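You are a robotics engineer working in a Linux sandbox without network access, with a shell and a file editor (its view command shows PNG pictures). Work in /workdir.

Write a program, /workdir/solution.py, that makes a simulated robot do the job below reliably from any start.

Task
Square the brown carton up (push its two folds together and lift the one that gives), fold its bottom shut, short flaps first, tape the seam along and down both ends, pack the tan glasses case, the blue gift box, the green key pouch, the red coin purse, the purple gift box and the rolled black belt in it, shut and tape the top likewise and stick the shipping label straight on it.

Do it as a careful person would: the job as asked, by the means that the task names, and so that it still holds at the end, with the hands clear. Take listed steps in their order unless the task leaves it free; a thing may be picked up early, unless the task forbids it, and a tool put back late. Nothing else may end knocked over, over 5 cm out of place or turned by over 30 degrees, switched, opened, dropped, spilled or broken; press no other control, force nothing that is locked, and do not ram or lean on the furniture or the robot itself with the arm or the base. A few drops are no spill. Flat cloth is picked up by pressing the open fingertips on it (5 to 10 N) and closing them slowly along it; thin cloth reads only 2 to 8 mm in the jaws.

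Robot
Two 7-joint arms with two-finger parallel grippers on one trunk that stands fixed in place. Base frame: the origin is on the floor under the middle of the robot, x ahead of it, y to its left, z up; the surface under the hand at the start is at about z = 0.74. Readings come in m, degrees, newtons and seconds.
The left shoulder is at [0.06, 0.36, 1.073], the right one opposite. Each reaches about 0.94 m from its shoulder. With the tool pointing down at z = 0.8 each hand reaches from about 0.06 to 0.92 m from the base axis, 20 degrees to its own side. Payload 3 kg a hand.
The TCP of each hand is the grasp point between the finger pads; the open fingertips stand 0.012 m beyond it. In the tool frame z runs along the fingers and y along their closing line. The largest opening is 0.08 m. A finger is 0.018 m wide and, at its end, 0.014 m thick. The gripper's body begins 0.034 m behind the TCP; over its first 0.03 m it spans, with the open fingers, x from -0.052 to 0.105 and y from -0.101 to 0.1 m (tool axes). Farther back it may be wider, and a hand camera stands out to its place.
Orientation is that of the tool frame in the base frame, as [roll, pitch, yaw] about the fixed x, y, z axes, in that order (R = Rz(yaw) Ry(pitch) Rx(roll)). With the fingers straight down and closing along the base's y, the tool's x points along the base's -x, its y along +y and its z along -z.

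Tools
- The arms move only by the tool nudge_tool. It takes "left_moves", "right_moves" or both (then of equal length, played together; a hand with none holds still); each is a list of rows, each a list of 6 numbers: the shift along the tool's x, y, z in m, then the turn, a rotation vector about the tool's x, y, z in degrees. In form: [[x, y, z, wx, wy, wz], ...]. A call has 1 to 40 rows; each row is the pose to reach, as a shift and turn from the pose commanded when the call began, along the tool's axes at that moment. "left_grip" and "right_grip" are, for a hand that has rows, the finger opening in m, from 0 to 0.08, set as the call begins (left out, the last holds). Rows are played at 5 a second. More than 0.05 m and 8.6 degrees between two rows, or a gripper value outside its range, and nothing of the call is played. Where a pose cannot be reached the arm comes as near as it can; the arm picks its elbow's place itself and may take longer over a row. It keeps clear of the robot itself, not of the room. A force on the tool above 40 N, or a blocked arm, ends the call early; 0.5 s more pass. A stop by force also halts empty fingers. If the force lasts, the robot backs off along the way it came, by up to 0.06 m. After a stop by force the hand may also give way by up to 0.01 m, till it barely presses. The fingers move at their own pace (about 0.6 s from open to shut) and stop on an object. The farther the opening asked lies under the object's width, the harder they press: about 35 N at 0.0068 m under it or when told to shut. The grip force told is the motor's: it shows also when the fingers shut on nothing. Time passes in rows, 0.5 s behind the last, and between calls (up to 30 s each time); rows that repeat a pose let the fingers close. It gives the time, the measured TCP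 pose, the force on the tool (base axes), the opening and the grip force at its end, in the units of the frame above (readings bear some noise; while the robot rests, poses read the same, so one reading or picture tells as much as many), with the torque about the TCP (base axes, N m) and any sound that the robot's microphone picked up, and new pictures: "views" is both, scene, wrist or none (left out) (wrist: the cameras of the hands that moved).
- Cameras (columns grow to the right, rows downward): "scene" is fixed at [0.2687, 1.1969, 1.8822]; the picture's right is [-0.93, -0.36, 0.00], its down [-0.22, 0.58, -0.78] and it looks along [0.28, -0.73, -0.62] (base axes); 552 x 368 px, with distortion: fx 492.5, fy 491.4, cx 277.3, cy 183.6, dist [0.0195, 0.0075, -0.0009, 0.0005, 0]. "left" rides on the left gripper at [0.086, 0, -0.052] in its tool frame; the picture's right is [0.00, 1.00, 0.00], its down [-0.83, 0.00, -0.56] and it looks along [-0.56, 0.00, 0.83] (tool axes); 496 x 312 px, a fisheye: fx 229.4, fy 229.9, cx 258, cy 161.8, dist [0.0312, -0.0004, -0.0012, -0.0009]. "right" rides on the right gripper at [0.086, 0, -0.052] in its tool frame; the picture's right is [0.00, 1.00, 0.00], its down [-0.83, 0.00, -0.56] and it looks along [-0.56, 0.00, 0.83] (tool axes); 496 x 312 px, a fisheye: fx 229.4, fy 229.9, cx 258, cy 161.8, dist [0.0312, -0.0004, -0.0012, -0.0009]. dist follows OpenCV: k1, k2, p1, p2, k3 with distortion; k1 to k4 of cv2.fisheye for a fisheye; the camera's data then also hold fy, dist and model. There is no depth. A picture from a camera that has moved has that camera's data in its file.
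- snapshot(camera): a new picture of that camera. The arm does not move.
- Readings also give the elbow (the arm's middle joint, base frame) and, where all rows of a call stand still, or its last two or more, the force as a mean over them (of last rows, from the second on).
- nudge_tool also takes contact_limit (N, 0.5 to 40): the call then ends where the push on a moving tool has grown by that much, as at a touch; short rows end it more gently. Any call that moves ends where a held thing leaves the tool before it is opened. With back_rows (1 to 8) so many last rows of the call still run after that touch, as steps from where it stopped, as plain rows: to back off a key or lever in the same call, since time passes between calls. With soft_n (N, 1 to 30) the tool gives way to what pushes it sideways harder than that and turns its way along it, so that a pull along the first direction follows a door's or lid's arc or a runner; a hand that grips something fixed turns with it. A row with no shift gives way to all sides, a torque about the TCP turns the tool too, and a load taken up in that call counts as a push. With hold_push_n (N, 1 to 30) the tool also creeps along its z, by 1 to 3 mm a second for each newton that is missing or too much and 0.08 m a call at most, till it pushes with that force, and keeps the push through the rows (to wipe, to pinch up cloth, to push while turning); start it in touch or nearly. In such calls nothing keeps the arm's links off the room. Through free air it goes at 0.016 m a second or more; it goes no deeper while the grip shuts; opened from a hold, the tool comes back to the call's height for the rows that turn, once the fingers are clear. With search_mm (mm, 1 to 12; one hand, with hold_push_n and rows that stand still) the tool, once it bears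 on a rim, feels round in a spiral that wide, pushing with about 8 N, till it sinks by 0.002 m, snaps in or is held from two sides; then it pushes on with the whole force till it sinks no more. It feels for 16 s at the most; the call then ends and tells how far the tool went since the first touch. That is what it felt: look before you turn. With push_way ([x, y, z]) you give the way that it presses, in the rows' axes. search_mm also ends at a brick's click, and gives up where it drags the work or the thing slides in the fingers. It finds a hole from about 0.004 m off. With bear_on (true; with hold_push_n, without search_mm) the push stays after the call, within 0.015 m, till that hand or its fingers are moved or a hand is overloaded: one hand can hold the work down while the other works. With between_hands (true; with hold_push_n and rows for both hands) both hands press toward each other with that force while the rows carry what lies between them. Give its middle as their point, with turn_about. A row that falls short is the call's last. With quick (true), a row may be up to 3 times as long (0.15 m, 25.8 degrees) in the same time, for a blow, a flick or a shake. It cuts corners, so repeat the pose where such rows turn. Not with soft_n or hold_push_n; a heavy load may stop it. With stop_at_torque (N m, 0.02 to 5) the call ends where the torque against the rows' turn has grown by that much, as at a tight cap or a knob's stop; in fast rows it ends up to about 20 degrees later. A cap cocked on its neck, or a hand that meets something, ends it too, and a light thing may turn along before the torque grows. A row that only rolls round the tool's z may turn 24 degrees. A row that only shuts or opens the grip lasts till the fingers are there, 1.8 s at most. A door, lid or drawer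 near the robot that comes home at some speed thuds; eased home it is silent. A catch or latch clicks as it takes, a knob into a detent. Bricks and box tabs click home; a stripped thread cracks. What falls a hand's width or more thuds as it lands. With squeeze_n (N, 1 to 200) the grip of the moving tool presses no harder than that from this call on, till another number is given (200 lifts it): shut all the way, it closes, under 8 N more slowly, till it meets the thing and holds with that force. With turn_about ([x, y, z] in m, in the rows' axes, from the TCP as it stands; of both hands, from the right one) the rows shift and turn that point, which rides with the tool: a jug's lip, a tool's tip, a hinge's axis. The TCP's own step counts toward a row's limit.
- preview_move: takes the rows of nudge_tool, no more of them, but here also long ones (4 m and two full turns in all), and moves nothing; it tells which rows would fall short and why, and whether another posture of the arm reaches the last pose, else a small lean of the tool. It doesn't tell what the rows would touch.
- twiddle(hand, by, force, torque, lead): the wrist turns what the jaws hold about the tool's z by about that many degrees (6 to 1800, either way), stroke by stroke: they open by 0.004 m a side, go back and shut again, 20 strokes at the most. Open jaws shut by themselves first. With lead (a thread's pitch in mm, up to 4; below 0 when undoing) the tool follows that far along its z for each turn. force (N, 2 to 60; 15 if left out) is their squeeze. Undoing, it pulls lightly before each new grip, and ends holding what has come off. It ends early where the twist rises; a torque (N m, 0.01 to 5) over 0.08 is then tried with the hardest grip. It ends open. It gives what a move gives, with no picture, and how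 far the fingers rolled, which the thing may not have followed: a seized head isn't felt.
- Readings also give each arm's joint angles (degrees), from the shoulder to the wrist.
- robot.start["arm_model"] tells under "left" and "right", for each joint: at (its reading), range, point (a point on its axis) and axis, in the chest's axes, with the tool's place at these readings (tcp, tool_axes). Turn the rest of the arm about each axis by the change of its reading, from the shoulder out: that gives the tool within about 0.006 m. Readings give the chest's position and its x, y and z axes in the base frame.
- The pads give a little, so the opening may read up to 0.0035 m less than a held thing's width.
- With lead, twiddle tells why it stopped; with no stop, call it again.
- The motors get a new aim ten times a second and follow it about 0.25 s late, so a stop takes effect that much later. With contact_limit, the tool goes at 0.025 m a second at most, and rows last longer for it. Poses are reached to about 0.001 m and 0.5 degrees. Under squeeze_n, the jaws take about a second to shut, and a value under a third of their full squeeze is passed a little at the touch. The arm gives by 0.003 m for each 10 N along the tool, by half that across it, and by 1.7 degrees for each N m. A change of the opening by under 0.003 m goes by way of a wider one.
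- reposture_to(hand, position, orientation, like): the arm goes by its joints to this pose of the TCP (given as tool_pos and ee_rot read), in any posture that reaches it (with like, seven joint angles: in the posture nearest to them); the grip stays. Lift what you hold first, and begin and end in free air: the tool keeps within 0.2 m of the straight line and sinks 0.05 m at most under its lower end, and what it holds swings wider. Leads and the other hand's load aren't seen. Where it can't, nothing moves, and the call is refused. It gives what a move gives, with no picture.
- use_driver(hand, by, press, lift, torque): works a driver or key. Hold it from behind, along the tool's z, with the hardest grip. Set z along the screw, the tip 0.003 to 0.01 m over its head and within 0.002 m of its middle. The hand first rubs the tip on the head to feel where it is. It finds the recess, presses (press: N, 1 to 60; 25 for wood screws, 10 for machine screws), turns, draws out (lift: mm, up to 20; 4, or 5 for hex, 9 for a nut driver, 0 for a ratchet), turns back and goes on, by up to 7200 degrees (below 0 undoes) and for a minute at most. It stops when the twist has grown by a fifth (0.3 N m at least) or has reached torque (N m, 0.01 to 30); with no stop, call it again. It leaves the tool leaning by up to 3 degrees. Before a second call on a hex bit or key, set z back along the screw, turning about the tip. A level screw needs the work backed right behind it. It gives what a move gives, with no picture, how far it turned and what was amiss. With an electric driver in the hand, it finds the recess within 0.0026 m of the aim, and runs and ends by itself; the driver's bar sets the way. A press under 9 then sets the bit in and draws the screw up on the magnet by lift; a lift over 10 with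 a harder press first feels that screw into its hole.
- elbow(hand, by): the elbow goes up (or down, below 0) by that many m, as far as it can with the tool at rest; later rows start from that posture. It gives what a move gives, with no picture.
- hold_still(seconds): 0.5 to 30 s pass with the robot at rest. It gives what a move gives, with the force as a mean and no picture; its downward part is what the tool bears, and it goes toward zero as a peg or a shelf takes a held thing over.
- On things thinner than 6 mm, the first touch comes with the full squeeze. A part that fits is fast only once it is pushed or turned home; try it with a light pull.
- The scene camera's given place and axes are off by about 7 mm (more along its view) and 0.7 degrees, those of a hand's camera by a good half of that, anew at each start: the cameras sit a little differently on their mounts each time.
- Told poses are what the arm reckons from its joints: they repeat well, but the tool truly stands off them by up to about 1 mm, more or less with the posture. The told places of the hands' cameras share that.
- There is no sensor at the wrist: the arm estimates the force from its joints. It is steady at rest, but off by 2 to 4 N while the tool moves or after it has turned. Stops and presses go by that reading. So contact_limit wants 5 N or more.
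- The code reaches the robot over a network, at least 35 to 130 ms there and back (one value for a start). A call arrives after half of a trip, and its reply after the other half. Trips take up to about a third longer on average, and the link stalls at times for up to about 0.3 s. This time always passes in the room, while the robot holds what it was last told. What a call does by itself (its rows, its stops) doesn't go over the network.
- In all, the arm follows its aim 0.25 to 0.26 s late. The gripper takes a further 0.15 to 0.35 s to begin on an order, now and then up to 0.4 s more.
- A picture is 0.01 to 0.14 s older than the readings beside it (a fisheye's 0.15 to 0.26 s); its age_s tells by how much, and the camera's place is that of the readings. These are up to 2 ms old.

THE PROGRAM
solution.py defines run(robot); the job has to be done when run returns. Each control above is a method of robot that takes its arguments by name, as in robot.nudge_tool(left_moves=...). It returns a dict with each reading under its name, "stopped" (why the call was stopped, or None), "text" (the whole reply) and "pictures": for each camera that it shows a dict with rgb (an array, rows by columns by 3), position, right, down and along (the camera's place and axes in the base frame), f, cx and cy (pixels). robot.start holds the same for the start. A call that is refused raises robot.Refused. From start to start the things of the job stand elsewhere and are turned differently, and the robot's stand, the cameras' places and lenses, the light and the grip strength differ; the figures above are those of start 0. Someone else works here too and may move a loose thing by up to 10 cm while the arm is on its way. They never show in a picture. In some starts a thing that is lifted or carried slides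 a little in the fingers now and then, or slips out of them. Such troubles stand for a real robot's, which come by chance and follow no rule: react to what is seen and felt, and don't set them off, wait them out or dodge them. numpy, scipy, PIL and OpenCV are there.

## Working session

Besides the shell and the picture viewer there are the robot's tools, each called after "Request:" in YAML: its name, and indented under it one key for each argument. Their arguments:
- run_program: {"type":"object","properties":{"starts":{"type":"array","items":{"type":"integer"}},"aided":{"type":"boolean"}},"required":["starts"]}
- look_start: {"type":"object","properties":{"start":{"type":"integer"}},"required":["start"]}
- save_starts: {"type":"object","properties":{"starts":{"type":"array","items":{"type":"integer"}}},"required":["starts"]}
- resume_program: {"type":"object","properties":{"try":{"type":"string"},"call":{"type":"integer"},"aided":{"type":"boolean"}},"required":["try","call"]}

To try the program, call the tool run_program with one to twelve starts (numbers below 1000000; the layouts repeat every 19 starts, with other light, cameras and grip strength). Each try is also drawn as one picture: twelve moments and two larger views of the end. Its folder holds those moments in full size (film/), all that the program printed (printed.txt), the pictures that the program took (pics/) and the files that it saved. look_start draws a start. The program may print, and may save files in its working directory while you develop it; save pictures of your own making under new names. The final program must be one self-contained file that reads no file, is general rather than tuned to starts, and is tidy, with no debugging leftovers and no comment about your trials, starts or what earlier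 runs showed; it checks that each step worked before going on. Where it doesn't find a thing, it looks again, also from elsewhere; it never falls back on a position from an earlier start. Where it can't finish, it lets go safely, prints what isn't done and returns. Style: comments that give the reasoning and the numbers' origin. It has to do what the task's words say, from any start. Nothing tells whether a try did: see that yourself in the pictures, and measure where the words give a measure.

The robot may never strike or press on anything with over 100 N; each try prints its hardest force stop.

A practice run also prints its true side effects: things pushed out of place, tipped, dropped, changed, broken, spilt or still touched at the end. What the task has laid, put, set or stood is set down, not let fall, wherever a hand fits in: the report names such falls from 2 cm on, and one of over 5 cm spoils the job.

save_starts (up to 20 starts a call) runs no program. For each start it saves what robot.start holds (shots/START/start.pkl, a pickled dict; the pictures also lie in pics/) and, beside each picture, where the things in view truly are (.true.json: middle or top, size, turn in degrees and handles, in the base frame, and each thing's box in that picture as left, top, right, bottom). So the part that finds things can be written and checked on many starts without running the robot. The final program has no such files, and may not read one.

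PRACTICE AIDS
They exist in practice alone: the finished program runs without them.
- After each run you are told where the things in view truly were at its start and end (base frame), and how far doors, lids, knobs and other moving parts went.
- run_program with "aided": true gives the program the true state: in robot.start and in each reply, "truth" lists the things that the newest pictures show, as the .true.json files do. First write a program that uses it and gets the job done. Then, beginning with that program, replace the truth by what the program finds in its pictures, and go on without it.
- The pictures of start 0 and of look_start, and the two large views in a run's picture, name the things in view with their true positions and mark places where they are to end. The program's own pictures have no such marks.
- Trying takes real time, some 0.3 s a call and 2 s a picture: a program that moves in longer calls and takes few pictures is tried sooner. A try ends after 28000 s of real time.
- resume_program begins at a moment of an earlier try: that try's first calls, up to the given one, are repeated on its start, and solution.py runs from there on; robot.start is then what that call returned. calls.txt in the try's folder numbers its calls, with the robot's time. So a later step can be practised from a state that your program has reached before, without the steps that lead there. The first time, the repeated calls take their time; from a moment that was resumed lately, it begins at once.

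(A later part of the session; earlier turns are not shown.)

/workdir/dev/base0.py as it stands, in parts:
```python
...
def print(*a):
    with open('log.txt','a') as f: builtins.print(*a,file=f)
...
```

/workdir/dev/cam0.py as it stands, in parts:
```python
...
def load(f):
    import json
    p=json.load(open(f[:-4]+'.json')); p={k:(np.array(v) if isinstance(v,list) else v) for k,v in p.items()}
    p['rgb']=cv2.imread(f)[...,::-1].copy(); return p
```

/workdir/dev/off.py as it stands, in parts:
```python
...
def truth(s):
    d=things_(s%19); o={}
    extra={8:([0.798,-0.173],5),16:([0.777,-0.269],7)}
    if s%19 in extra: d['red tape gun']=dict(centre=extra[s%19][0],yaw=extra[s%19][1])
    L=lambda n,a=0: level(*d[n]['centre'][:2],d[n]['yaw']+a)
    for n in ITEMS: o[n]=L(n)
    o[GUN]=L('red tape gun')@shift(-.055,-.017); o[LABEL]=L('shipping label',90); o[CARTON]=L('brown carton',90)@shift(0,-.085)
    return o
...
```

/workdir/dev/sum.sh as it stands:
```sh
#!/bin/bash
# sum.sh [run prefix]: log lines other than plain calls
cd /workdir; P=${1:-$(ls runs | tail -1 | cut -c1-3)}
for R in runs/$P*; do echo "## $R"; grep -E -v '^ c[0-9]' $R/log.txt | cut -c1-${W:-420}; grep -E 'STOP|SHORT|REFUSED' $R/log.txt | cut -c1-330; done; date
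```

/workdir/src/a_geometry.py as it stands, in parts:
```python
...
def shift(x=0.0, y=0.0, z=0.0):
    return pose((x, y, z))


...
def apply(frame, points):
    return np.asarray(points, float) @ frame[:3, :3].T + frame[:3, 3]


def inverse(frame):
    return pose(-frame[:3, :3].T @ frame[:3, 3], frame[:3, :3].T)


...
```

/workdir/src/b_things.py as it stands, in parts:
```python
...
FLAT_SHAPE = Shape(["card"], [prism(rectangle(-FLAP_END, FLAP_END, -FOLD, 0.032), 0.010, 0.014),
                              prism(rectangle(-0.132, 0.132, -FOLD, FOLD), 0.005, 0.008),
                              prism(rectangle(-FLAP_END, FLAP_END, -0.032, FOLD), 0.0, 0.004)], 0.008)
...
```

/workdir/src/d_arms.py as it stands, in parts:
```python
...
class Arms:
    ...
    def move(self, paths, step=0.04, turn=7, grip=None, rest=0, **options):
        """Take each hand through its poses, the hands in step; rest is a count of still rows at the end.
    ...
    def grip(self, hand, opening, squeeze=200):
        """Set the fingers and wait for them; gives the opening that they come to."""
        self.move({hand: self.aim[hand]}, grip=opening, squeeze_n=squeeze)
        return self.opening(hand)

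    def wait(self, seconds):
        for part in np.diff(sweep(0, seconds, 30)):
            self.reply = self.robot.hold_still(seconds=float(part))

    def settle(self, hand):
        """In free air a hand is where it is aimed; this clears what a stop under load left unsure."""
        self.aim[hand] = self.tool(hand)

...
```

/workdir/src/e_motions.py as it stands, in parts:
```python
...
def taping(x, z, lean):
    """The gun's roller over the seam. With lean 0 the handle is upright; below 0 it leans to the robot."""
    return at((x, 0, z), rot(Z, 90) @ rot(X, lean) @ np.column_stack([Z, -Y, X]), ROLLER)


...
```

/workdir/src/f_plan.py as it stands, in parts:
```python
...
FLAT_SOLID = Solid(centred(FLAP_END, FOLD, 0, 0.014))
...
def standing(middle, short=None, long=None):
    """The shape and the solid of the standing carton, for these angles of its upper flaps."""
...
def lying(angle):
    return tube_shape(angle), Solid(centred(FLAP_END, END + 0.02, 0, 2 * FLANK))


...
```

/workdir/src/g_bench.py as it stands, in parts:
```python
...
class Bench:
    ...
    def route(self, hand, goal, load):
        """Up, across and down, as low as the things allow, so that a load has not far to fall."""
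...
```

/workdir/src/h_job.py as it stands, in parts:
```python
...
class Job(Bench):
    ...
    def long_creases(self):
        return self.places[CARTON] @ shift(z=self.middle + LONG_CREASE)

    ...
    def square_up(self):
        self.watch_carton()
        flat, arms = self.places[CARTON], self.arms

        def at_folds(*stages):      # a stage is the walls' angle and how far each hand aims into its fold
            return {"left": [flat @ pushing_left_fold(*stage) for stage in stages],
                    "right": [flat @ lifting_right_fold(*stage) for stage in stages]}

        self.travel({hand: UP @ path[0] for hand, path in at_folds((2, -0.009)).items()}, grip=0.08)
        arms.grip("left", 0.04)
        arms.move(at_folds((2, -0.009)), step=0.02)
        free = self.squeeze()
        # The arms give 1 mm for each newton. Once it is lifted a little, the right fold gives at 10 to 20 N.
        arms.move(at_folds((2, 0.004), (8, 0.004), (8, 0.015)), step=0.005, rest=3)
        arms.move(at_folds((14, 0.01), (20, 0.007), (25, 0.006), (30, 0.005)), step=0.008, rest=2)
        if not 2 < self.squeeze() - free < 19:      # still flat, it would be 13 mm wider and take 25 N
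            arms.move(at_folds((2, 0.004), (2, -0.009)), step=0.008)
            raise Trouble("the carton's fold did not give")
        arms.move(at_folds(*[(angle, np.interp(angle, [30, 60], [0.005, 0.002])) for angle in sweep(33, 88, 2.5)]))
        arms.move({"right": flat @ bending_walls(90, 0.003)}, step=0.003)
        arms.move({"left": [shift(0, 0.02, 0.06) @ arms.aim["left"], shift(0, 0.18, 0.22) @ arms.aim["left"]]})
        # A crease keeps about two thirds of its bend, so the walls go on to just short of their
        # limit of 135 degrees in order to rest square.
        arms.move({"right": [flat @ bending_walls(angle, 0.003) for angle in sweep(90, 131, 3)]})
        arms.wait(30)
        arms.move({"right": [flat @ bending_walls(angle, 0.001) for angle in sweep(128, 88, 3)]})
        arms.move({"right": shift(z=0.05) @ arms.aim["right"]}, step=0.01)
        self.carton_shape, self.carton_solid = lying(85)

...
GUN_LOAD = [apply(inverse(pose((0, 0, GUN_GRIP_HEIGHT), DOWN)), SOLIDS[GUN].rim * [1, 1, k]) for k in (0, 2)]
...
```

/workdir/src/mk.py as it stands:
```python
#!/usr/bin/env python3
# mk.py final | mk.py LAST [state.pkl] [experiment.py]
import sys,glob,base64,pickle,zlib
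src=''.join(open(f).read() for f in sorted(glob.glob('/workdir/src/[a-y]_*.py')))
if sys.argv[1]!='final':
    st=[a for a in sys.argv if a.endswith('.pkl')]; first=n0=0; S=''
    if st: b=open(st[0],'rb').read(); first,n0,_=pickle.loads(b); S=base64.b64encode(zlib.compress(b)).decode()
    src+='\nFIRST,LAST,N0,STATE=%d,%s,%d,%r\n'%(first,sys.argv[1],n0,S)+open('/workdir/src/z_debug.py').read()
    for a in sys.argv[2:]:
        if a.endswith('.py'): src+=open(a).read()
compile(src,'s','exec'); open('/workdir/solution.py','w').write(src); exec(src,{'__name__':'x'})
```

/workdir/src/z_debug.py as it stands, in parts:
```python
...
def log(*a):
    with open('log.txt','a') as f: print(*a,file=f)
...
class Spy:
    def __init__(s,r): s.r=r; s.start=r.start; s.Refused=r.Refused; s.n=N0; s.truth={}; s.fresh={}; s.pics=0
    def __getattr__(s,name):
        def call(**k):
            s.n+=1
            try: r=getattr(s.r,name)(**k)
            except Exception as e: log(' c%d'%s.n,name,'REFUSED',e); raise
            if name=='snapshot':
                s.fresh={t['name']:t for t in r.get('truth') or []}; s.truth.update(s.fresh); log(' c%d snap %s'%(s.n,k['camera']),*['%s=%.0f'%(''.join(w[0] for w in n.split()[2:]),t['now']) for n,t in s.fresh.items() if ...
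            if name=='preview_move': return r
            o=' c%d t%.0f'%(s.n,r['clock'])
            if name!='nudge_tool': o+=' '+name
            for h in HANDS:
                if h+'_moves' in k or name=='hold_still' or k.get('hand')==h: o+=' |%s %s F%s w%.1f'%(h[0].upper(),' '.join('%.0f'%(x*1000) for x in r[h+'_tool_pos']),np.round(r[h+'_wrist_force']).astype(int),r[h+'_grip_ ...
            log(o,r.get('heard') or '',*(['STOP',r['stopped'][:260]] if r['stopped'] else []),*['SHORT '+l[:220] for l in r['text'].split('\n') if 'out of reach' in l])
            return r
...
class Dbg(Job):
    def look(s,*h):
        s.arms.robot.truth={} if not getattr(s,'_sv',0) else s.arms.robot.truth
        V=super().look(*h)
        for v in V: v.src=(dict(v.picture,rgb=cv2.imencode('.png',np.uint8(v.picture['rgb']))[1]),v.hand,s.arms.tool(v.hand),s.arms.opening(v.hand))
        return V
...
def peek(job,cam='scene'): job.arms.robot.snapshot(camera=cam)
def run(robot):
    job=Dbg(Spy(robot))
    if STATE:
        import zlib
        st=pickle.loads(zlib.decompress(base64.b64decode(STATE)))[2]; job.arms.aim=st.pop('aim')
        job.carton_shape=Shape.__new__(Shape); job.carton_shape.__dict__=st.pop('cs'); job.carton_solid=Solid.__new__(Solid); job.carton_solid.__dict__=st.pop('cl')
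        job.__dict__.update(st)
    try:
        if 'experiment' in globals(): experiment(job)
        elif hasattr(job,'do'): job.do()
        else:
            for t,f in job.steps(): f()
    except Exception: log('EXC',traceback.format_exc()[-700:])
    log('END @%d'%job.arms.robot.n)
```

Request:
resume_program:
  try: "041_start110"
  call: 42
  aided: true

```text
start 110: the program ran to its end; ended at 241 s after 60 calls; force stops 0; side effects: none; picture: runs/042_start110/film.png
truly, at the start (base frame, m): brown carton middle [0.738, 0.085, 0.742], turned -90.0 degrees; tan glasses case middle [0.608, 0.483, 0.756], turned -77.0 degrees; brown carton inside top [0.693, 0.085, 0.828], turned -90.0 degrees; blue gift box middle [0.819, -0.485, 0.751], turned 177.0 degrees; green key pouch middle [0.603, -0.438, 0.751], turned 75.0 degrees; red coin purse middle [0.736, 0.469, 0.752], turned 40.0 degrees; purple gift box middle [0.919, -0.475, 0.754], turned -99.0 degrees; rolled black belt middle [0.61, 0.356, 0.755], turned -43.0 degrees; shipping label middle [0.848, 0.35, 0.815], turned -90.0 degrees; brown carton back bottom flap middle [0.644, -0.085, 0.752], turned to 0.0 degrees (shut 90.0, open 0.0); brown carton back wall middle [0.738, -0.085, 0.752], turned to 178.0 degrees (shut 90.0, open 0.0); red tape gun middle [0.752, -0.3, 0.769], turned 0.0 degrees; brown carton front bottom flap middle [0.644, 0.085, 0.742], turned to 0.0 degrees (shut 90.0, open 0.0); brown carton back top flap middle [0.832, -0.085, 0.752], turned to 0.0 degrees (shut 90.0, open 0.0); brown carton left bottom flap middle [0.648, 0.12, 0.749], turned to 0.0 degrees (shut 90.0, open 0.0); brown carton left wall middle [0.738, 0.12, 0.749], turned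 to 2.0 degrees (shut 90.0, open 0.0)
truly, at the end (base frame, m): brown carton middle [0.558, 0.0, 0.876], turned -91.0 degrees; tan glasses case middle [0.608, 0.483, 0.756], turned -77.0 degrees; brown carton inside top [0.645, -0.001, 0.921], turned -91.0 degrees; blue gift box middle [0.819, -0.485, 0.751], turned 177.0 degrees; green key pouch middle [0.603, -0.438, 0.751], turned 75.0 degrees; red coin purse middle [0.736, 0.469, 0.752], turned 40.0 degrees; purple gift box middle [0.919, -0.475, 0.754], turned -99.0 degrees; rolled black belt middle [0.61, 0.356, 0.755], turned -43.0 degrees; shipping label middle [0.848, 0.35, 0.815], turned -90.0 degrees; brown carton right bottom flap middle [0.644, -0.122, 0.966], turned to 0.0 degrees (shut 90.0, open 0.0); brown carton left bottom flap middle [0.646, 0.122, 0.966], turned to 0.2 degrees (shut 90.0, open 0.0); brown carton back bottom flap middle [0.732, 0.0, 0.97], turned to 0.3 degrees (shut 90.0, open 0.0); brown carton right wall middle [0.644, -0.122, 0.876], turned to 90.6 degrees (shut 90.0, open 0.0); brown carton front bottom flap middle [0.558, 0.0, 0.97], turned to 0.2 degrees (shut 90.0, open 0.0); brown carton left wall middle [0.646, 0.122, 0.876], turned to 90.6 degrees (shut 90.0, open 0.0); brown carton back wall middle [0.732, 0.0, 0.876], turned to 89.4 degrees (shut 90.0, open 0.0)
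truly, parts that move: brown carton back bottom flap turns from 90 (shut) to 0 (open) degrees: 0 at the start, 0 to 0.3 on the way, 0.3 at the end; brown carton back wall turns from 90 (shut) to 0 (open) degrees: 178 at the start, 47.7 to 178 on the way, 89.4 at the end; brown carton front bottom flap turns from 90 (shut) to 0 (open) degrees: 0 at the start, 0 to 0.2 on the way, 0.2 at the end; brown carton back top flap turns from 90 (shut) to 0 (open) degrees: 0 at the start, 0 to 0 on the way, 0 at the end; brown carton left bottom flap turns from 90 (shut) to 0 (open) degrees: 0 at the start, 0 to 0.3 on the way, 0.2 at the end; brown carton left wall turns from 90 (shut) to 0 (open) degrees: 2 at the start, 2 to 132.3 on the way, 90.6 at the end; brown carton left top flap turns from 90 (shut) to 0 (open) degrees: 0 at the start, 0 to 0 on the way, 0 at the end; brown carton front top flap turns from 90 (shut) to 0 (open) degrees: 0.1 at the start, 0.1 to 1.4 on the way, 1.4 at the end
```

```bash
cd /workdir && cut -c1-160 runs/042*/log.txt | head -120
```

```text
STEP 4 fold the short bottom flaps @42
 c43 t131 |L 616 190 1152 F[0 0 3] w80.1 |R 616 -190 1151 F[ 0  1 -1] w80.1 
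 c44 snap left rbf=0 lbf=0 fbf=0 rw=91 lw=91 bbf=0 bw=89
 c45 snap right rbf=0 lbf=0 fbf=0 rw=91 lw=91 bbf=0 bw=89
LOC carton (645 -0 -90.0) err(0 1 1) off None f0.47 s0.59 f0.45
 c46 t137 |L 550 501 1080 F[-1  0 -1] w80.1 |R 550 -60 1080 F[ 0  0 -3] w80.1 
 c47 snap left fbf=0 rbf=0 bbf=0 rw=91 lbf=0 bw=89 lw=91
 c48 snap right fbf=0 rbf=0 bbf=0 rw=91 lbf=0 bw=89 lw=91 ftf=1
 c49 t140 |L 551 140 1080 F[ 3  0 -2] w80.1 |R 548 -420 1078 F[-1  1  0] w80.1 
 c50 snap left lbf=0 fbf=0 lw=91 bbf=0 rbf=0 bw=89 ltf=0 ftf=1
 c51 snap right lbf=0 fbf=0 lw=91 bbf=0 rbf=0 bw=89 ltf=0 ftf=1
 c52 t145 |L 720 330 1080 F[ 1 -1  5] w80.1 |R 720 -240 1081 F[ 0 -1 -1] w80.1 
 c53 snap left rbf=0 rw=91 lbf=0 bbf=0 lw=91 fbf=0 bw=89
 c54 snap right rbf=0 rw=91 lbf=0 bbf=0 lw=91 fbf=0 bw=89
 c55 t152 |L 680 300 1120 F[ 1  2 -4] w80.1 |R 680 -200 1120 F[-2  0  0] w80.1 
 c56 snap left rbf=0 lbf=0 bbf=0 rw=91 fbf=0 lw=91 bw=89 rtf=0
 c57 snap right rbf=0 lbf=0 bbf=0 rw=91 fbf=0 lw=91 bw=89
SURVEY s0.49 s0.58 f0.14
SURVEY carton (608 0 -89.7) err(-37 1 1) [-1.8  1.7 -5.4 -0.2  0.  -0.1] [-0.2 -2.1 -0.6  0.1  0.2 -0.4]
 c58 t160 |L 577 190 1152 F[ 0 -1  2] w80.1 |R 579 -190 1152 F[ 1  0 -1] w80.1 
 c59 snap left rbf=0 lbf=0 fbf=0 rw=91 lw=91 bbf=0 bw=89
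 c60 snap right rbf=0 lbf=0 fbf=0 rw=91 lw=91 bbf=0 bw=89
LOC carton (608 0 -89.7) err(-37 1 1) off None f0.17 s0.57 f0.40
 c61 t166 |L 550 500 1080 F[0 0 1] w80.1 |R 550 -59 1080 F[-1 -1 -2] w80.1 
 c62 snap left fbf=0 rbf=0 bbf=0 rw=91 lbf=0 bw=89 lw=91
 c63 snap right fbf=0 rbf=0 bbf=0 rw=91 lbf=0 bw=89 lw=91 ftf=1
 c64 t169 |L 551 140 1081 F[0 1 0] w80.1 |R 550 -420 1080 F[-2 -1 -1] w80.1 
 c65 snap left lbf=0 fbf=0 lw=91 bbf=0 rbf=0 bw=89 ltf=0 ftf=1
 c66 snap right lbf=0 fbf=0 lw=91 bbf=0 rbf=0 bw=89 ltf=0 ftf=1
 c67 t174 |L 720 331 1079 F[0 0 4] w80.1 |R 720 -240 1079 F[-1 -1 -2] w80.1 
 c68 snap left rbf=0 rw=91 lbf=0 bbf=0 lw=91 fbf=0 bw=89
 c69 snap right rbf=0 rw=91 lbf=0 bbf=0 lw=91 fbf=0 bw=89
 c70 t182 |L 680 300 1120 F[ 1  3 -4] w80.1 |R 680 -200 1121 F[-2  1  0] w80.1 
 c71 snap left rbf=0 lbf=0 bbf=0 rw=91 fbf=0 lw=91 bw=89 rtf=0
 c72 snap right rbf=0 lbf=0 bbf=0 rw=91 fbf=0 lw=91 bw=89
SURVEY s0.49 s0.57 f0.14
SURVEY carton (608 0 -89.9) err(-37 1 1) [-1.8  1.7 -5.4 -0.2  0.  -0.1] [-0.2 -2.1 -0.6  0.1  0.2 -0.4]
 c73 t189 |L 578 190 1152 F[ 0 -1  3] w80.1 |R 579 -190 1152 F[ 0  1 -3] w80.1 
 c74 snap left rbf=0 lbf=0 fbf=0 rw=91 lw=91 bbf=0 bw=89
 c75 snap right rbf=0 lbf=0 fbf=0 rw=91 lw=91 bbf=0 bw=89
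LOC carton (608 0 -89.9) err(-37 1 1) off None f0.16 s0.58 f0.41
 c76 t195 |L 551 500 1079 F[-1 -1 -1] w80.1 |R 550 -60 1080 F[-2  0 -1] w80.1 
 c77 snap left fbf=0 rbf=0 bbf=0 rw=91 lbf=0 bw=89 lw=91
 c78 snap right fbf=0 rbf=0 bbf=0 rw=91 lbf=0 bw=89 lw=91 ftf=1
 c79 t198 |L 550 140 1080 F[ 2  2 -2] w80.1 |R 550 -420 1081 F[-2  0  0] w80.1 
 c80 snap left lbf=0 fbf=0 lw=91 bbf=0 rbf=0 bw=89 ltf=0 ftf=1
 c81 snap right lbf=0 fbf=0 lw=91 bbf=0 rbf=0 bw=89 ltf=0 ftf=1
 c82 t203 |L 721 330 1081 F[0 0 4] w80.1 |R 721 -240 1080 F[-1  1  0] w80.1 
 c83 snap left rbf=0 rw=91 lbf=0 bbf=0 lw=91 fbf=0 bw=89
 c84 snap right rbf=0 rw=91 lbf=0 bbf=0 lw=91 fbf=0 bw=89
 c85 t211 |L 679 300 1120 F[ 0  0 -4] w80.1 |R 680 -200 1120 F[-1 -1  0] w80.1 
 c86 snap left rbf=0 lbf=0 bbf=0 rw=91 fbf=0 lw=91 bw=89 rtf=0
 c87 snap right rbf=0 lbf=0 bbf=0 rw=91 fbf=0 lw=91 bw=89
SURVEY s0.49 s0.58 f0.13
SURVEY carton (608 -0 -90.0) err(-37 1 1) [-1.8  1.7 -5.4 -0.2  0.  -0.1] [-0.2 -2.1 -0.6  0.1  0.2 -0.4]
 c88 t219 |L 578 190 1152 F[0 1 2] w80.1 |R 578 -190 1152 F[ 0  0 -1] w80.1 
 c89 snap left rbf=0 lbf=0 fbf=0 rw=91 lw=91 bbf=0 bw=89
 c90 snap right rbf=0 lbf=0 fbf=0 rw=91 lw=91 bbf=0 bw=89
LOC carton (608 -0 -90.0) err(-37 1 1) off None f0.16 s0.57 f0.41
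 c91 t224 |L 551 500 1080 F[ 0  2 -2] w80.1 |R 550 -60 1080 F[ 0 -1 -1] w80.1 
 c92 snap left fbf=0 rbf=0 bbf=0 rw=91 lbf=0 bw=89 lw=91
 c93 snap right fbf=0 rbf=0 bbf=0 rw=91 lbf=0 bw=89 lw=91 ftf=1
 c94 t228 |L 550 140 1081 F[ 0  2 -1] w80.1 |R 551 -420 1080 F[-2 -2  1] w80.1 
 c95 snap left lbf=0 fbf=0 lw=91 bbf=0 rbf=0 bw=89 ltf=0 ftf=1
 c96 snap right lbf=0 fbf=0 lw=91 bbf=0 rbf=0 bw=89 ltf=0 ftf=1
 c97 t233 |L 720 330 1079 F[0 0 4] w80.1 |R 719 -240 1079 F[ 0 -2  0] w80.1 
 c98 snap left rbf=0 rw=91 lbf=0 bbf=0 lw=91 fbf=0 bw=89
 c99 snap right rbf=0 rw=91 lbf=0 bbf=0 lw=91 fbf=0 bw=89
 c100 t240 |L 681 300 1120 F[ 1  1 -4] w80.1 |R 680 -200 1121 F[-2 -1  0] w80.1 
 c101 snap left rbf=0 lbf=0 bbf=0 rw=91 fbf=0 lw=91 bw=89 rtf=0
 c102 snap right rbf=0 lbf=0 bbf=0 rw=91 fbf=0 lw=91 bw=89
SURVEY s0.49 s0.58 f0.12
SURVEY carton (608 0 -90.4) err(-37 1 1) [-1.8  1.7 -5.4 -0.2  0.  -0.1] [-0.2 -2.1 -0.6  0.1  0.2 -0.4]
TROUBLE the carton is not seen clearly
EXC ~^^
  File "solution.py", line 1688, in g
    try: f()
         ~^^
  File "solution.py", line 1378, in fold_short_flaps
    self.watch_carton()
    ~~~~~~~~~~~~~~~~~^^
  File "solution.py", line 1164, in watch_carton
    self.visit(CARTON, {hand: square @ pose((-0.03, 0.19 * SIDE[hand], height), rot(Z, -80 * SIDE[hand]) @ DOWN)
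    ~~~~~~~~~~^^^^^^^^^^^^^^^^^^^^^^^^^^^^^^^^^^^^^^^^^^^^^^^^^^^^^^^^^^^^^^^^^^^^^^^^^^^^^^^^^^^^^^^^^^^^^^^^^^
                        for hand in HANDS}, grip=0.08)
                        ^^^^^^^^^^^^^^^^^^^^^^^^^^^^^^
  File "solution.py", line 1158, in visit
    raise Trouble(f"the {name} is not seen clearly")
<run_path>.Trouble: the carton is not seen clearly

END @102
```

```bash
cd /workdir && python3 - <<'E'
p='/workdir/src/z_debug.py'; s=open(p).read()
s=s.replace('''        job.__dict__.update(st)
''','''        job.__dict__.update(st); h=job.carton_solid.halves[0]
        job.carton_shape,job.carton_solid=standing(job.middle,job.short,job.long) if h[0]<.13 else (FLAT_SHAPE,FLAT_SOLID) if h[2]<.01 else lying(88)
''')
s=s.replace("except Exception: log('EXC',traceback.format_exc()[-700:])","except Trouble: pass\n    except Exception: log('EXC',traceback.format_exc()[-700:])")
s=s.replace("log(' c%d snap %s'%(s.n,k['camera']),*['%s=%.0f'%(''.join(w[0] for w in n.split()[2:]),t['now']) for n,t in s.fresh.items() if 'now' in t]); return r",
"""o=['%s=%.0f'%(''.join(w[0] for w in n.split()[2:]),t['now']) for n,t in s.fresh.items() if 'now' in t and abs(t['now']-s.ang.get(n,0))>.7]
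                s.ang.update({n:t['now'] for n,t in s.fresh.items() if 'now' in t and abs(t['now']-s.ang.get(n,0))>.7})
                if o: log(' c%d snap'%s.n,*o)
                return r""").replace("s.pics=0","s.ang={}")
s=s.replace("""F%s w%.1f'%(h[0].upper(),' '.join('%.0f'%(x*1000) for x in r[h+'_tool_pos']),np.round(r[h+'_wrist_force']).astype(int),r[h+'_grip_width']*1000)""","""F%s w%.0f'%(h[0].upper(),' '.join('%.0f'%(x*1000) for x in r[h+'_tool_pos']),','.join('%d'%round(x) for x in r[h+'_wrist_force']),r[h+'_grip_width']*1000)""")
open(p,'w').write(s)
E
sed -i 's/lying(85)/lying(88)/' src/h_job.py
cat > dev/step.sh <<'E'
#!/bin/bash
# step.sh run from [to]: all log lines of these steps
cd /workdir; sed -n "/^STEP $2 /,/^STEP $((${3:-$2}+1)) /p" $(ls -d runs/$1* | tail -1)/log.txt | cut -c1-${W:-230}
E
chmod +x dev/step.sh; src/mk.py 11 runs/041_start110/state_42.pkl
```

```text
(no output)
```

Request:
resume_program:
  try: "041_start110"
  call: 42
  aided: true

```text
start 110: the program ran to its end; ended at 265 s after 50 calls; force stops 0; side effects: order carton back bottom is still touched; order carton front bottom is still touched; order gun is still touched; picture: runs/043_start110/film.png
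truly, at the start (base frame, m): brown carton middle [0.738, 0.085, 0.742], turned -90.0 degrees; tan glasses case middle [0.608, 0.483, 0.756], turned -77.0 degrees; brown carton inside top [0.693, 0.085, 0.828], turned -90.0 degrees; blue gift box middle [0.819, -0.485, 0.751], turned 177.0 degrees; green key pouch middle [0.603, -0.438, 0.751], turned 75.0 degrees; red coin purse middle [0.736, 0.469, 0.752], turned 40.0 degrees; purple gift box middle [0.919, -0.475, 0.754], turned -99.0 degrees; rolled black belt middle [0.61, 0.356, 0.755], turned -43.0 degrees; shipping label middle [0.848, 0.35, 0.815], turned -90.0 degrees; brown carton back bottom flap middle [0.644, -0.085, 0.752], turned to 0.0 degrees (shut 90.0, open 0.0); brown carton back wall middle [0.738, -0.085, 0.752], turned to 178.0 degrees (shut 90.0, open 0.0); red tape gun middle [0.752, -0.3, 0.769], turned 0.0 degrees; brown carton front bottom flap middle [0.644, 0.085, 0.742], turned to 0.0 degrees (shut 90.0, open 0.0); brown carton back top flap middle [0.832, -0.085, 0.752], turned to 0.0 degrees (shut 90.0, open 0.0); brown carton left bottom flap middle [0.648, 0.12, 0.749], turned to 0.0 degrees (shut 90.0, open 0.0); brown carton left wall middle [0.738, 0.12, 0.749], turned to 2.0 degrees (shut 90.0, open 0.0)
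truly, at the end (base frame, m): brown carton middle [0.623, -0.084, 0.876], turned -13.0 degrees; tan glasses case middle [0.608, 0.483, 0.756], turned -77.0 degrees; brown carton inside top [0.643, 0.0, 0.921], turned -13.0 degrees; blue gift box middle [0.819, -0.485, 0.751], turned 177.0 degrees; green key pouch middle [0.603, -0.438, 0.751], turned 75.0 degrees; red coin purse middle [0.736, 0.469, 0.752], turned 40.0 degrees; purple gift box middle [0.919, -0.475, 0.754], turned -99.0 degrees; rolled black belt middle [0.61, 0.356, 0.755], turned -43.0 degrees; shipping label middle [0.848, 0.35, 0.815], turned -90.0 degrees; brown carton left bottom flap middle [0.569, 0.016, 0.923], turned to 90.9 degrees (shut 90.0, open 0.0); brown carton front bottom flap middle [0.633, -0.042, 0.928], turned to 88.9 degrees (shut 90.0, open 0.0); brown carton back bottom flap middle [0.659, 0.041, 0.928], turned to 89.4 degrees (shut 90.0, open 0.0); red tape gun middle [0.817, -0.007, 1.023], turned 76.0 degrees; brown carton left wall middle [0.528, 0.028, 0.876], turned to 87.8 degrees (shut 90.0, open 0.0); brown carton back wall middle [0.669, 0.083, 0.876], turned to 92.2 degrees (shut 90.0, open 0.0); brown carton right bottom flap middle [0.723, -0.018, 0.922], turned to 91.1 degrees (shut 90.0, open 0.0)
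truly, parts that move: brown carton back bottom flap turns from 90 (shut) to 0 (open) degrees: 0 at the start, 0 to 89.4 on the way, 89.4 at the end; brown carton back wall turns from 90 (shut) to 0 (open) degrees: 178 at the start, 89.4 to 178 on the way, 92.2 at the end; brown carton front bottom flap turns from 90 (shut) to 0 (open) degrees: 0 at the start, 0 to 88.9 on the way, 88.9 at the end; brown carton back top flap turns from 90 (shut) to 0 (open) degrees: 0 at the start, 0 to 0 on the way, 0 at the end; brown carton left bottom flap turns from 90 (shut) to 0 (open) degrees: 0 at the start, 0 to 149.3 on the way, 90.9 at the end; brown carton left wall turns from 90 (shut) to 0 (open) degrees: 2 at the start, 2 to 90.6 on the way, 87.8 at the end; brown carton right wall turns from 90 (shut) to 0 (open) degrees: 90.6 at the start, 87.7 to 90.6 on the way, 87.7 at the end; brown carton left top flap turns from 90 (shut) to 0 (open) degrees: 0 at the start, 0 to 0 on the way, 0 at the end
```

```bash
cd /workdir && dev/sum.sh
```

```text
## runs/043_start110
STEP 4 fold the short bottom flaps @42
LOC carton (645 0 -90.6) err(0 1 0) off 1 f0.99
STEP 5 turn the bottom's seam to the robot @50
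LOC carton (646 -1 -90.1) err(0 -2 -0) off 2 f0.96
STEP 6 fold the long bottom flaps @60
LOC carton (646 0 -13.5) err(3 0 -1) off 3 f0.95
STEP 7 tape the bottom @68
LOC carton (645 -1 -14.4) err(2 -1 -1) off 3 f0.82
LOC tape (695 -318 0.5) off 1 f0.98
TROUBLE the hand felt nothing where it was to press
END @92
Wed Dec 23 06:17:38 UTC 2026
```

```bash
cd /workdir && dev/step.sh 043 4 7; cat dev/e15.py | head -30; grep -v TRUTH runs/026_start2/log.txt | head -12 | cut -c1-160
```

```text
STEP 4 fold the short bottom flaps @42
 c43 t131 |L 616 190 1152 F0,0,3 w80 |R 616 -190 1151 F0,1,-1 w80 
 c44 snap rw=91 lw=91 bw=89
LOC carton (645 0 -90.6) err(0 1 0) off 1 f0.99
 c46 t136 |L 675 202 1060 F0,1,-1 w80 |R 670 -201 1060 F-2,-2,-1 w80 
 c47 t140 |L 675 120 940 F1,4,2 w79 |R 672 -122 940 F-3,-3,3 w80 
 c48 t144 |L 674 132 889 F1,-7,5 w80 |R 671 -133 889 F1,5,4 w80 
 c49 t164 hold_still |L 674 132 889 F1,-7,5 w80 |R 671 -133 889 F1,5,4 w80 
 c50 t167 |L 674 142 979 F-1,-1,-1 w80 |R 671 -144 979 F1,1,2 w80 
STEP 5 turn the bottom's seam to the robot @50
 c51 t172 |L 615 190 1151 F-1,-1,5 w80 |R 616 -190 1152 F1,-1,-3 w80 
 c52 snap lbf=91 rbf=91 lw=89 rw=89 bw=91
LOC carton (646 -1 -90.1) err(0 -2 -0) off 2 f0.96
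 c54 t177 |L 560 380 1080 F-2,0,1 w80 
 c55 t181 |R 559 -1 1058 F0,-2,-1 w50 
 c56 t182 |R 560 -0 1000 F3,-1,-1 w50 
 c57 t185 |R 560 -0 1000 F4,-1,-1 w3 
 c58 t189 |R 627 -85 1000 F4,1,-2 w3 
 c59 t190 |R 627 -85 999 F3,0,-2 w50 
 c60 t191 |R 627 -85 1070 F4,0,0 w50 
STEP 6 fold the long bottom flaps @60
 c61 t196 |L 616 191 1152 F-2,1,4 w80 |R 615 -190 1153 F1,-1,1 w80 
 c62 snap bw=92 lw=88 rw=88
LOC carton (646 0 -13.5) err(3 0 -1) off 3 f0.95
 c64 t200 |L 685 162 1059 F0,-3,5 w80 |R 607 -161 1059 F1,0,0 w80 
 c65 t202 |L 671 100 989 F0,0,6 w80 |R 622 -100 989 F3,0,0 w80 
 c66 t207 |L 654 30 950 F1,3,6 w80 |R 640 -29 950 F0,-4,4 w80 
 c67 t218 hold_still |L 654 30 949 F1,3,4 w80 |R 640 -29 949 F0,-4,3 w80 
 c68 t220 |L 666 82 987 F0,0,1 w80 |R 627 -81 987 F-2,-1,-1 w80 
STEP 7 tape the bottom @68
 c69 t223 |L 615 190 1152 F-2,1,-3 w80 |R 616 -189 1152 F-2,-1,0 w80 
 c70 snap fbf=49 bbf=49
LOC carton (645 -1 -14.4) err(2 -1 -1) off 3 f0.82
 c72 t228 |R 560 -380 1080 F-3,-1,1 w80 
 c73 t230 reposture_to |R 560 -380 1080 F-3,0,0 w80 
 c74 t234 |L 584 14 1049 F-1,-1,-4 w80 
 c75 t236 |L 585 13 944 F-2,1,7 w79 
 c76 t240 |R 695 -317 959 F-1,0,-1 w80 
 c77 snap fbf=89 bbf=89
LOC tape (695 -318 0.5) off 1 f0.98
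 c78 t241 |R 696 -319 810 F-3,-2,0 w45 
 c79 t243 |R 695 -318 770 F0,3,0 w45 
 c80 t245 |R 695 -319 770 F0,3,0 w22 
 c81 t246 |R 694 -319 850 F0,2,-4 w22 
 c82 t252 |R 809 -269 1154 F-3,1,-4 w22 
 c83 t255 |R 826 -47 1068 F-1,0,-3 w22 
 c84 t256 |R 826 -47 1068 F-1,0,-4 w22 
 c85 t257 |R 813 -43 1067 F0,-1,-6 w22 
 c86 t258 |R 810 -43 1067 F0,-1,-5 w22 
 c87 t259 |R 807 -42 1067 F1,-1,-6 w22 
 c88 t260 |R 804 -41 1067 F0,-2,-6 w22 
 c89 t262 |R 801 -40 1067 F0,0,-5 w22 
 c90 t263 |R 799 -39 1068 F-1,0,-5 w22 
 c91 t264 |R 796 -39 1067 F-1,1,-5 w22 
 c92 t265 |R 792 -37 1067 F0,1,-5 w22 
TROUBLE the hand felt nothing where it was to press
END @92
def run(robot):
    global BX
    b=Bot(robot); b.cmd['right']=G(0.155,-0.05,5); BX=pose([0.6475,-0.024,0.927],rot(Z,-12))
    for x in(0.14,0.134,0.13,0.126,0.122):
        b.go(right=G(x,-0.055,5)); b.rep(str(x),'R')
    for z in(-0.045,-0.035,-0.025,-0.015,-0.004):
        b.go(right=G(0.122,z,5),step=0.005); b.rep(str(z),'R')
    for x,z in((0.13,0.0),(0.131,0.007),(0.127,0.012),(0.12,0.014),(0.11,0.012),(0.09,0.012),(0.04,0.012)):
        b.go(right=G(x,z,5 if x>0.115 else 0),step=0.005); b.rep('%g %g'%(x,z),'R')
    tr(b,('scene',),('inside','tape'))
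    b.go(left=[pose([0,0,0.05])@b.meas('left'),pose([0.6,0.2,1.02],rot(Z,-40)@DOWN)])
    b.go(right=G(-0.05,0.012,-20),step=0.01); b.rep('mid','R')
    b.go(left=[pose([0.75,0.2,1.02],rot(Z,-100)@DOWN),BX@look([0.124,0,-0.02],0.17,rot(Z,-150)@rot(Y,0)@DOWN)]); b.snap('left')
0.14  |R 835 -64 1063 F[ 3  2 -7] w21.8
0.134  |R 830 -64 1063 F[ 4  1 -6] w21.8
0.13  |R 826 -63 1064 F[ 6  1 -6] w21.8
0.126  |R 823 -63 1064 F[ 9  0 -6] w21.8
0.122  |R 819 -63 1065 F[ 9  1 -7] w22.2
-0.045  |R 820 -62 1074 F[ 8  0 -7] w22.2 rip
-0.035  |R 820 -62 1084 F[ 7  1 -7] w22.2
-0.025  |R 819 -63 1094 F[ 9  2 -6] w22.2 rip
-0.015  |R 819 -63 1104 F[ 8  1 -6] w22.2
-0.004  |R 819 -62 1115 F[ 8  2 -7] w22.2 rip
0.13 0  |R 825 -62 1119 F[ 3  2 -6] w22.2
0.131 0.007  |R 825 -62 1126 F[ 4  3 -5] w21.8
```

View /workdir/runs/043_start110/film.png

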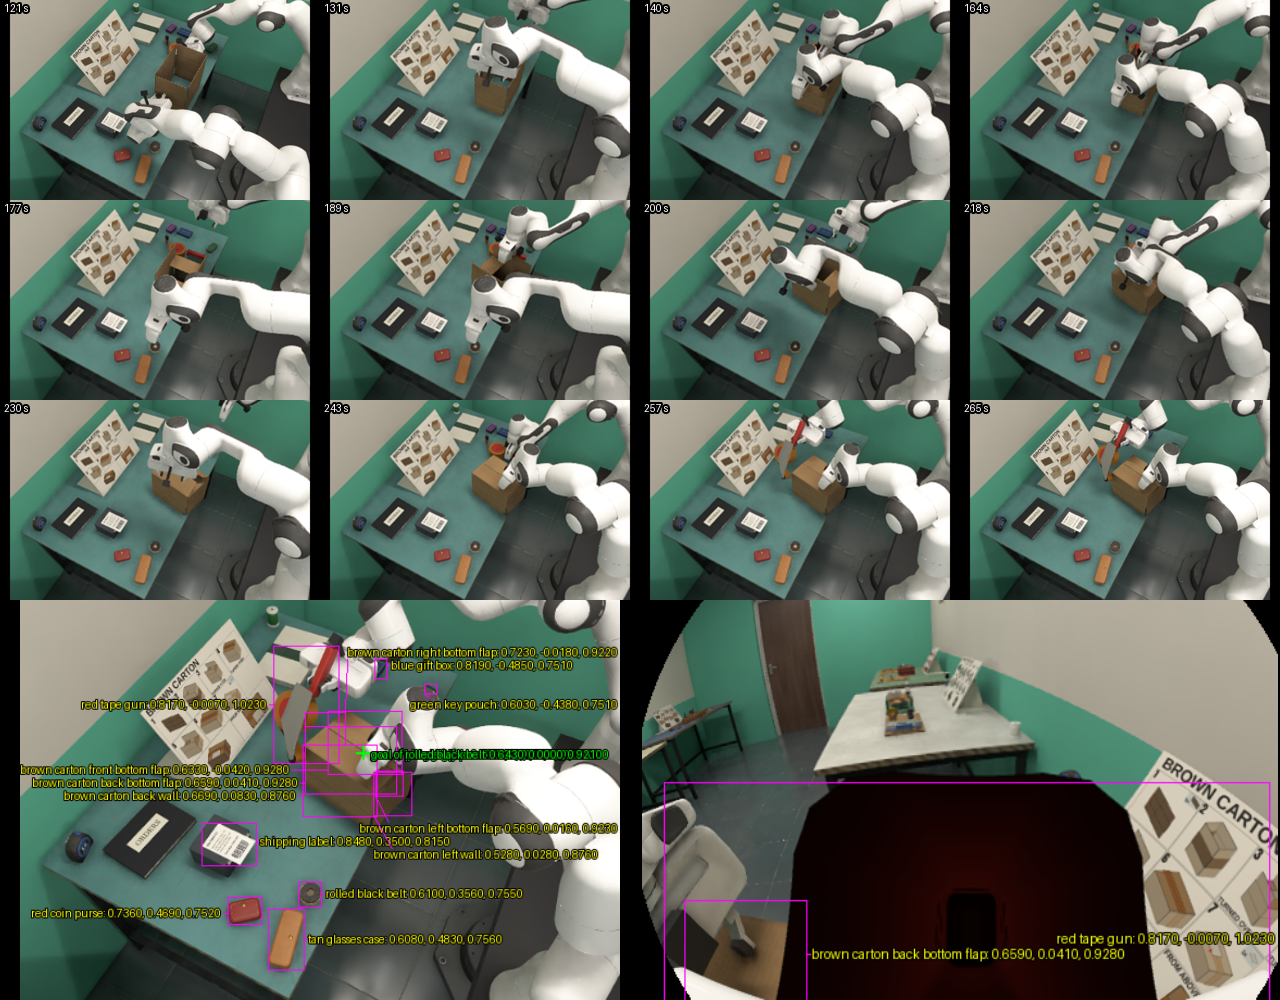

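```bash
cd /workdir && grep -h "grasp_force\|grip force" -r runs/022_start2/log.txt | head -3; sed -n 1,14p dev/e11.py; cat > dev/x2.py <<'E'

def gunstate(job,tag):
    A=job.arms; r=A.reply; peek(job); t=A.robot.fresh.get('red tape gun',{})
    log('GUN',tag,'grasp',r['right_grasp_force'],'w',r['right_grip_width'],'F',r['right_wrist_force'],'T',r['right_torque'],t.get('tilt'),np.round(1000*apply(inverse(A.tool('right')),t['centre'])) if t else None)
def experiment(job):
    A=job.arms; A.robot.n=79; A.settle('right'); A.settle('left'); t0=A.aim['right'].copy()
    gunstate(job,'before'); log(A.reply['text'])
    for dx in (0,0.022):
        tool=t0@shift(-dx)
        A.move({'right':tool}); A.grip('right',0); gunstate(job,'grip')
        A.move({'right':shift(z=.02)@tool},step=.004,rest=2); gunstate(job,'2cm')
        A.move({'right':shift(z=.06)@tool},step=.01,rest=2); gunstate(job,'6cm')
        A.wait(5); gunstate(job,'5s')
        A.move({'right':shift(z=.2)@tool},step=.048,rest=2); gunstate(job,'fast')
        A.move({'right':shift(z=.002)@tool},step=.01); A.grip('right',.045); gunstate(job,'back')
E
src/mk.py 11 runs/043_start110/state_68.pkl dev/x2.py
```

```text
def run(robot):
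    b=Bot(robot); RL=rot(Y,-15)@DOWN
    b.go(right=pose([0.70,-0.367,0.95],DOWN),left=BX@at([-0.06,0,0.000],RL)); b.rep('held')
    T=pose([0.697,-0.3965,0.769],DOWN)
    b.go(right=[pose([0,0,0.06])@T,T],step=0.02)
    b.go(right=b.cmd['right'],right_grip=0)
    b.go(right=[pose([0,0,0.1])@T,pose([0.70,-0.367,1.1],DOWN),pose([-0.02,-0.15,0])@G(0.16,0.03,5),G(0.16,0.03,5),G(0.155,-0.05,5)]); b.rep('ready'); print(b.last['right_joint angles'])
    tr(b,('left','right','scene'),('bottom flap','inside','tape'))
    for x in(0.137,0.132,0.127):
        b.go(right=G(x,-0.046,5)); b.rep(str(x))
    for z in(-0.03,-0.015,0.005):
        b.go(right=G(0.129,z,5),step=0.005); b.rep(str(z))
    tr(b,('scene',),('inside','tape'))
    b.go(right=[G(0.127,0.013,3),G(0.12,0.016,0),G(0.10,0.014,0)],step=0.005); b.rep('top')
```

Request:
resume_program:
  try: "043_start110"
  call: 79
  aided: true

```text
start 110: the program ran to its end; ended at 283 s after 29 calls; force stops 0; side effects: order carton back bottom is still touched; order carton front bottom is still touched; picture: runs/044_start110/film.png
truly, at the start (base frame, m): brown carton middle [0.738, 0.085, 0.742], turned -90.0 degrees; tan glasses case middle [0.608, 0.483, 0.756], turned -77.0 degrees; brown carton inside top [0.693, 0.085, 0.828], turned -90.0 degrees; blue gift box middle [0.819, -0.485, 0.751], turned 177.0 degrees; green key pouch middle [0.603, -0.438, 0.751], turned 75.0 degrees; red coin purse middle [0.736, 0.469, 0.752], turned 40.0 degrees; purple gift box middle [0.919, -0.475, 0.754], turned -99.0 degrees; rolled black belt middle [0.61, 0.356, 0.755], turned -43.0 degrees; shipping label middle [0.848, 0.35, 0.815], turned -90.0 degrees; brown carton back bottom flap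 middle [0.644, -0.085, 0.752], turned to 0.0 degrees (shut 90.0, open 0.0); brown carton back wall middle [0.738, -0.085, 0.752], turned to 178.0 degrees (shut 90.0, open 0.0); red tape gun middle [0.752, -0.3, 0.769], turned 0.0 degrees; brown carton front bottom flap middle [0.644, 0.085, 0.742], turned to 0.0 degrees (shut 90.0, open 0.0); brown carton back top flap middle [0.832, -0.085, 0.752], turned to 0.0 degrees (shut 90.0, open 0.0); brown carton left bottom flap middle [0.648, 0.12, 0.749], turned to 0.0 degrees (shut 90.0, open 0.0); brown carton left wall middle [0.738, 0.12, 0.749], turned to 2.0 degrees (shut 90.0, open 0.0)
truly, at the end (base frame, m): tan glasses case middle [0.608, 0.483, 0.756], turned -77.0 degrees; brown carton inside top [0.643, 0.0, 0.921], turned -13.0 degrees; blue gift box middle [0.819, -0.485, 0.751], turned 177.0 degrees; green key pouch middle [0.603, -0.438, 0.751], turned 75.0 degrees; red coin purse middle [0.736, 0.469, 0.752], turned 40.0 degrees; purple gift box middle [0.919, -0.475, 0.754], turned -99.0 degrees; rolled black belt middle [0.61, 0.356, 0.755], turned -43.0 degrees; shipping label middle [0.848, 0.35, 0.815], turned -90.0 degrees; brown carton left bottom flap middle [0.569, 0.016, 0.923], turned to 90.9 degrees (shut 90.0, open 0.0); red tape gun middle [0.754, -0.301, 0.769], turned 1.0 degrees; brown carton front bottom flap middle [0.633, -0.042, 0.928], turned to 88.8 degrees (shut 90.0, open 0.0); brown carton back bottom flap middle [0.659, 0.041, 0.928], turned to 89.3 degrees (shut 90.0, open 0.0); brown carton left wall middle [0.528, 0.028, 0.876], turned to 87.7 degrees (shut 90.0, open 0.0); brown carton back wall middle [0.669, 0.083, 0.876], turned to 92.3 degrees (shut 90.0, open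 0.0); brown carton right bottom flap middle [0.723, -0.017, 0.922], turned to 91.1 degrees (shut 90.0, open 0.0); brown carton left top flap middle [0.528, 0.028, 0.786], turned to 0.0 degrees (shut 90.0, open 0.0)
truly, parts that move: brown carton back bottom flap turns from 90 (shut) to 0 (open) degrees: 0 at the start, 0 to 89.3 on the way, 89.3 at the end; brown carton back wall turns from 90 (shut) to 0 (open) degrees: 178 at the start, 89.4 to 178 on the way, 92.3 at the end; brown carton front bottom flap turns from 90 (shut) to 0 (open) degrees: 0 at the start, 0 to 88.8 on the way, 88.8 at the end; brown carton back top flap turns from 90 (shut) to 0 (open) degrees: 0 at the start, 0 to 1.6 on the way, 1.6 at the end; brown carton left bottom flap turns from 90 (shut) to 0 (open) degrees: 0 at the start, 0 to 149.3 on the way, 90.9 at the end; brown carton left wall turns from 90 (shut) to 0 (open) degrees: 2 at the start, 2 to 90.6 on the way, 87.7 at the end; brown carton right wall turns from 90 (shut) to 0 (open) degrees: 90.6 at the start, 87.7 to 90.6 on the way, 87.7 at the end; brown carton left top flap turns from 90 (shut) to 0 (open) degrees: 0 at the start, 0 to 0 on the way, 0 at the end
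```

```bash
cd /workdir && dev/sum.sh
```

```text
## runs/044_start110
GUN before grasp 0.1 w 0.045 F [-0.4, 2.9, 0.2] T [-0.3, -0.07, -0.11] 0 [-57.  18.   1.]
clock: 243.2
left_tool_pos: [0.585, 0.0135, 0.9435]
left_ee_rot: [-179.7, 15.2, 165.8]
left_wrist_force: [-1.5, 1.2, 5.4]
left_torque: [0.05, 0.17, 0.03]
left_grip_width: 0.0789
left_grasp_force: 0.1
left_joint angles: [13.8, 18.5, 20.2, 119.6, -21.8, 30.0, 35.7]
left_elbow: [0.222, 0.291, 1.3481]
right_tool_pos: [0.6951, -0.3185, 0.7696]
right_ee_rot: [179.9, 0.3, -179.7]
right_wrist_force: [-0.4, 2.9, 0.2]
right_torque: [-0.3, -0.07, -0.11]
right_grip_width: 0.045
right_grasp_force: 0.1
right_joint angles: [3.2, 41.5, 0.6, 105.9, -0.5, 32.4, 3.7]
right_elbow: [0.3311, -0.344, 1.2551]
right joints allow a turn about the tool's z of: [150.0, -250.0]
chest position: [-0.0001, -0.0, 1.073]
chest axes: [[1.0, 0.0, 0.0002], [0.0, 1.0, 0.0], [-0.0002, 0.0, 1.0]]
GUN grip grasp 22.8 w 0.0219 F [-4.4, 3.6, 6.4] T [-0.15, 0.1, -0.1] 0 [-56.  18.   1.]
GUN 2cm grasp 22.9 w 0.0219 F [1.7, 2.0, -4.9] T [-0.12, 0.39, -0.16] 5 [-56.  18.   6.]
GUN 6cm grasp 22.7 w 0.0219 F [3.0, 0.9, -1.3] T [-0.09, 0.56, -0.25] 18 [-53.  18.  18.]
GUN 5s grasp 23.2 w 0.0219 F [1.9, 0.6, -0.8] T [-0.14, 0.35, -0.17] 18 [-53.  18.  18.]
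GUN fast grasp 22.9 w 0.0219 F [0.1, 0.2, -4.3] T [0.04, 0.21, -0.15] 42 [-40.  19.  40.]
GUN back grasp 0.1 w 0.045 F [1.0, 2.3, 0.8] T [-0.27, 0.22, -0.09] 0 [-58.  18.   3.]
GUN grip grasp 23.2 w 0.0219 F [1.2, 1.1, 0.7] T [-0.09, 0.26, -0.04] 0 [-36.  19.   1.]
GUN 2cm grasp 22.8 w 0.0219 F [1.4, 1.7, -3.2] T [-0.1, 0.42, -0.18] 0 [-36.  18.   1.]
GUN 6cm grasp 22.2 w 0.0219 F [1.6, 3.3, -3.9] T [-0.31, 0.39, -0.1] 0 [-36.  18.   1.]
GUN 5s grasp 23.3 w 0.0219 F [1.1, 3.5, -3.8] T [-0.37, 0.37, -0.09] 0 [-36.  18.   1.]
GUN fast grasp 23.4 w 0.0219 F [0.1, 1.6, -3.4] T [-0.19, 0.28, 0.0] 7 [-36.  18.   6.]
GUN back grasp 0.0 w 0.045 F [-0.5, 2.4, -0.5] T [-0.2, -0.08, -0.09] 0 [-36.  18.   3.]
END @108
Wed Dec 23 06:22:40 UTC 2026
```

```bash
cd /workdir
cat > dev/x2.py <<'E'

def gunstate(job,tag):
    A=job.arms; r=A.reply; v=job.look('right')[0]; peek(job); t=A.robot.truth.get('red tape gun',{})
    pickle.dump(dict(view=v.src,t=t,mounts=job.mounts),open('gun_%d.pkl'%A.robot.n,'wb'))
    log('GUN',A.robot.n,tag,'grasp',r['right_grasp_force'],t.get('tilt'),np.round(1000*apply(inverse(A.tool('right')),[t['centre']]+t['handles'])).tolist() if t else None)
def experiment(job):
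    A=job.arms; A.robot.n=79; A.settle('right'); A.settle('left'); t0=A.aim['right'].copy()
    tool=t0@shift(-.021)
    A.move({'right':tool},rest=2); gunstate(job,'open'); A.grip('right',0); gunstate(job,'grip')
    A.move({'right':shift(z=.06)@tool},step=.008,rest=2); gunstate(job,'6cm')
    top=job.long_creases(); g=shift(-0.02, -0.22) @ top @ taping(.157, 0.01, 0)
    A.move({'right':job.route('right',g,GUN_LOAD)},step=.015,turn=5,rest=2); gunstate(job,'upright')
    A.move({'right':top @ taping(.157, -0.03, 0)},rest=2); gunstate(job,'wall')
    A.move({'right':g})
    A.move({'right':job.route('right',shift(z=.12)@tool,GUN_LOAD)},step=.015,turn=5,rest=2); gunstate(job,'level')
    for k in range(2):
        A.move({'right':shift(z=.3)@tool},step=.048,rest=2); gunstate(job,'fast')
        A.move({'right':shift(z=.12)@tool},step=.015)
    A.move({'right':job.route('right',g,GUN_LOAD)},step=.015,turn=5,rest=2); gunstate(job,'upright')
E
src/mk.py 11 runs/043_start110/state_68.pkl dev/x2.py; python3 -c "
import pickle
d=pickle.load(open('shots/3/start.pkl','rb')); print([k for k in d]); print(d['text'][:100])"
```

```text
['stopped', 'text', 'clock', 'left_tool_pos', 'left_ee_rot', 'left_wrist_force', 'left_torque', 'left_grip_width', 'left_grasp_force', 'left_joint angles', 'left_elbow', 'right_tool_pos', 'right_ee_rot', 'right_wrist_force', 'right_torque', 'right_grip_width', 'right_grasp_force', 'right_joint angles', 'right_elbow', 'chest position', 'chest axes', 'pictures', 'arm_model']
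clock: 0.0
left_tool_pos: [0.4877, 0.2276, 1.004]
left_ee_rot: [180.0, 0.0, -180.0]
left_wrist_force
```

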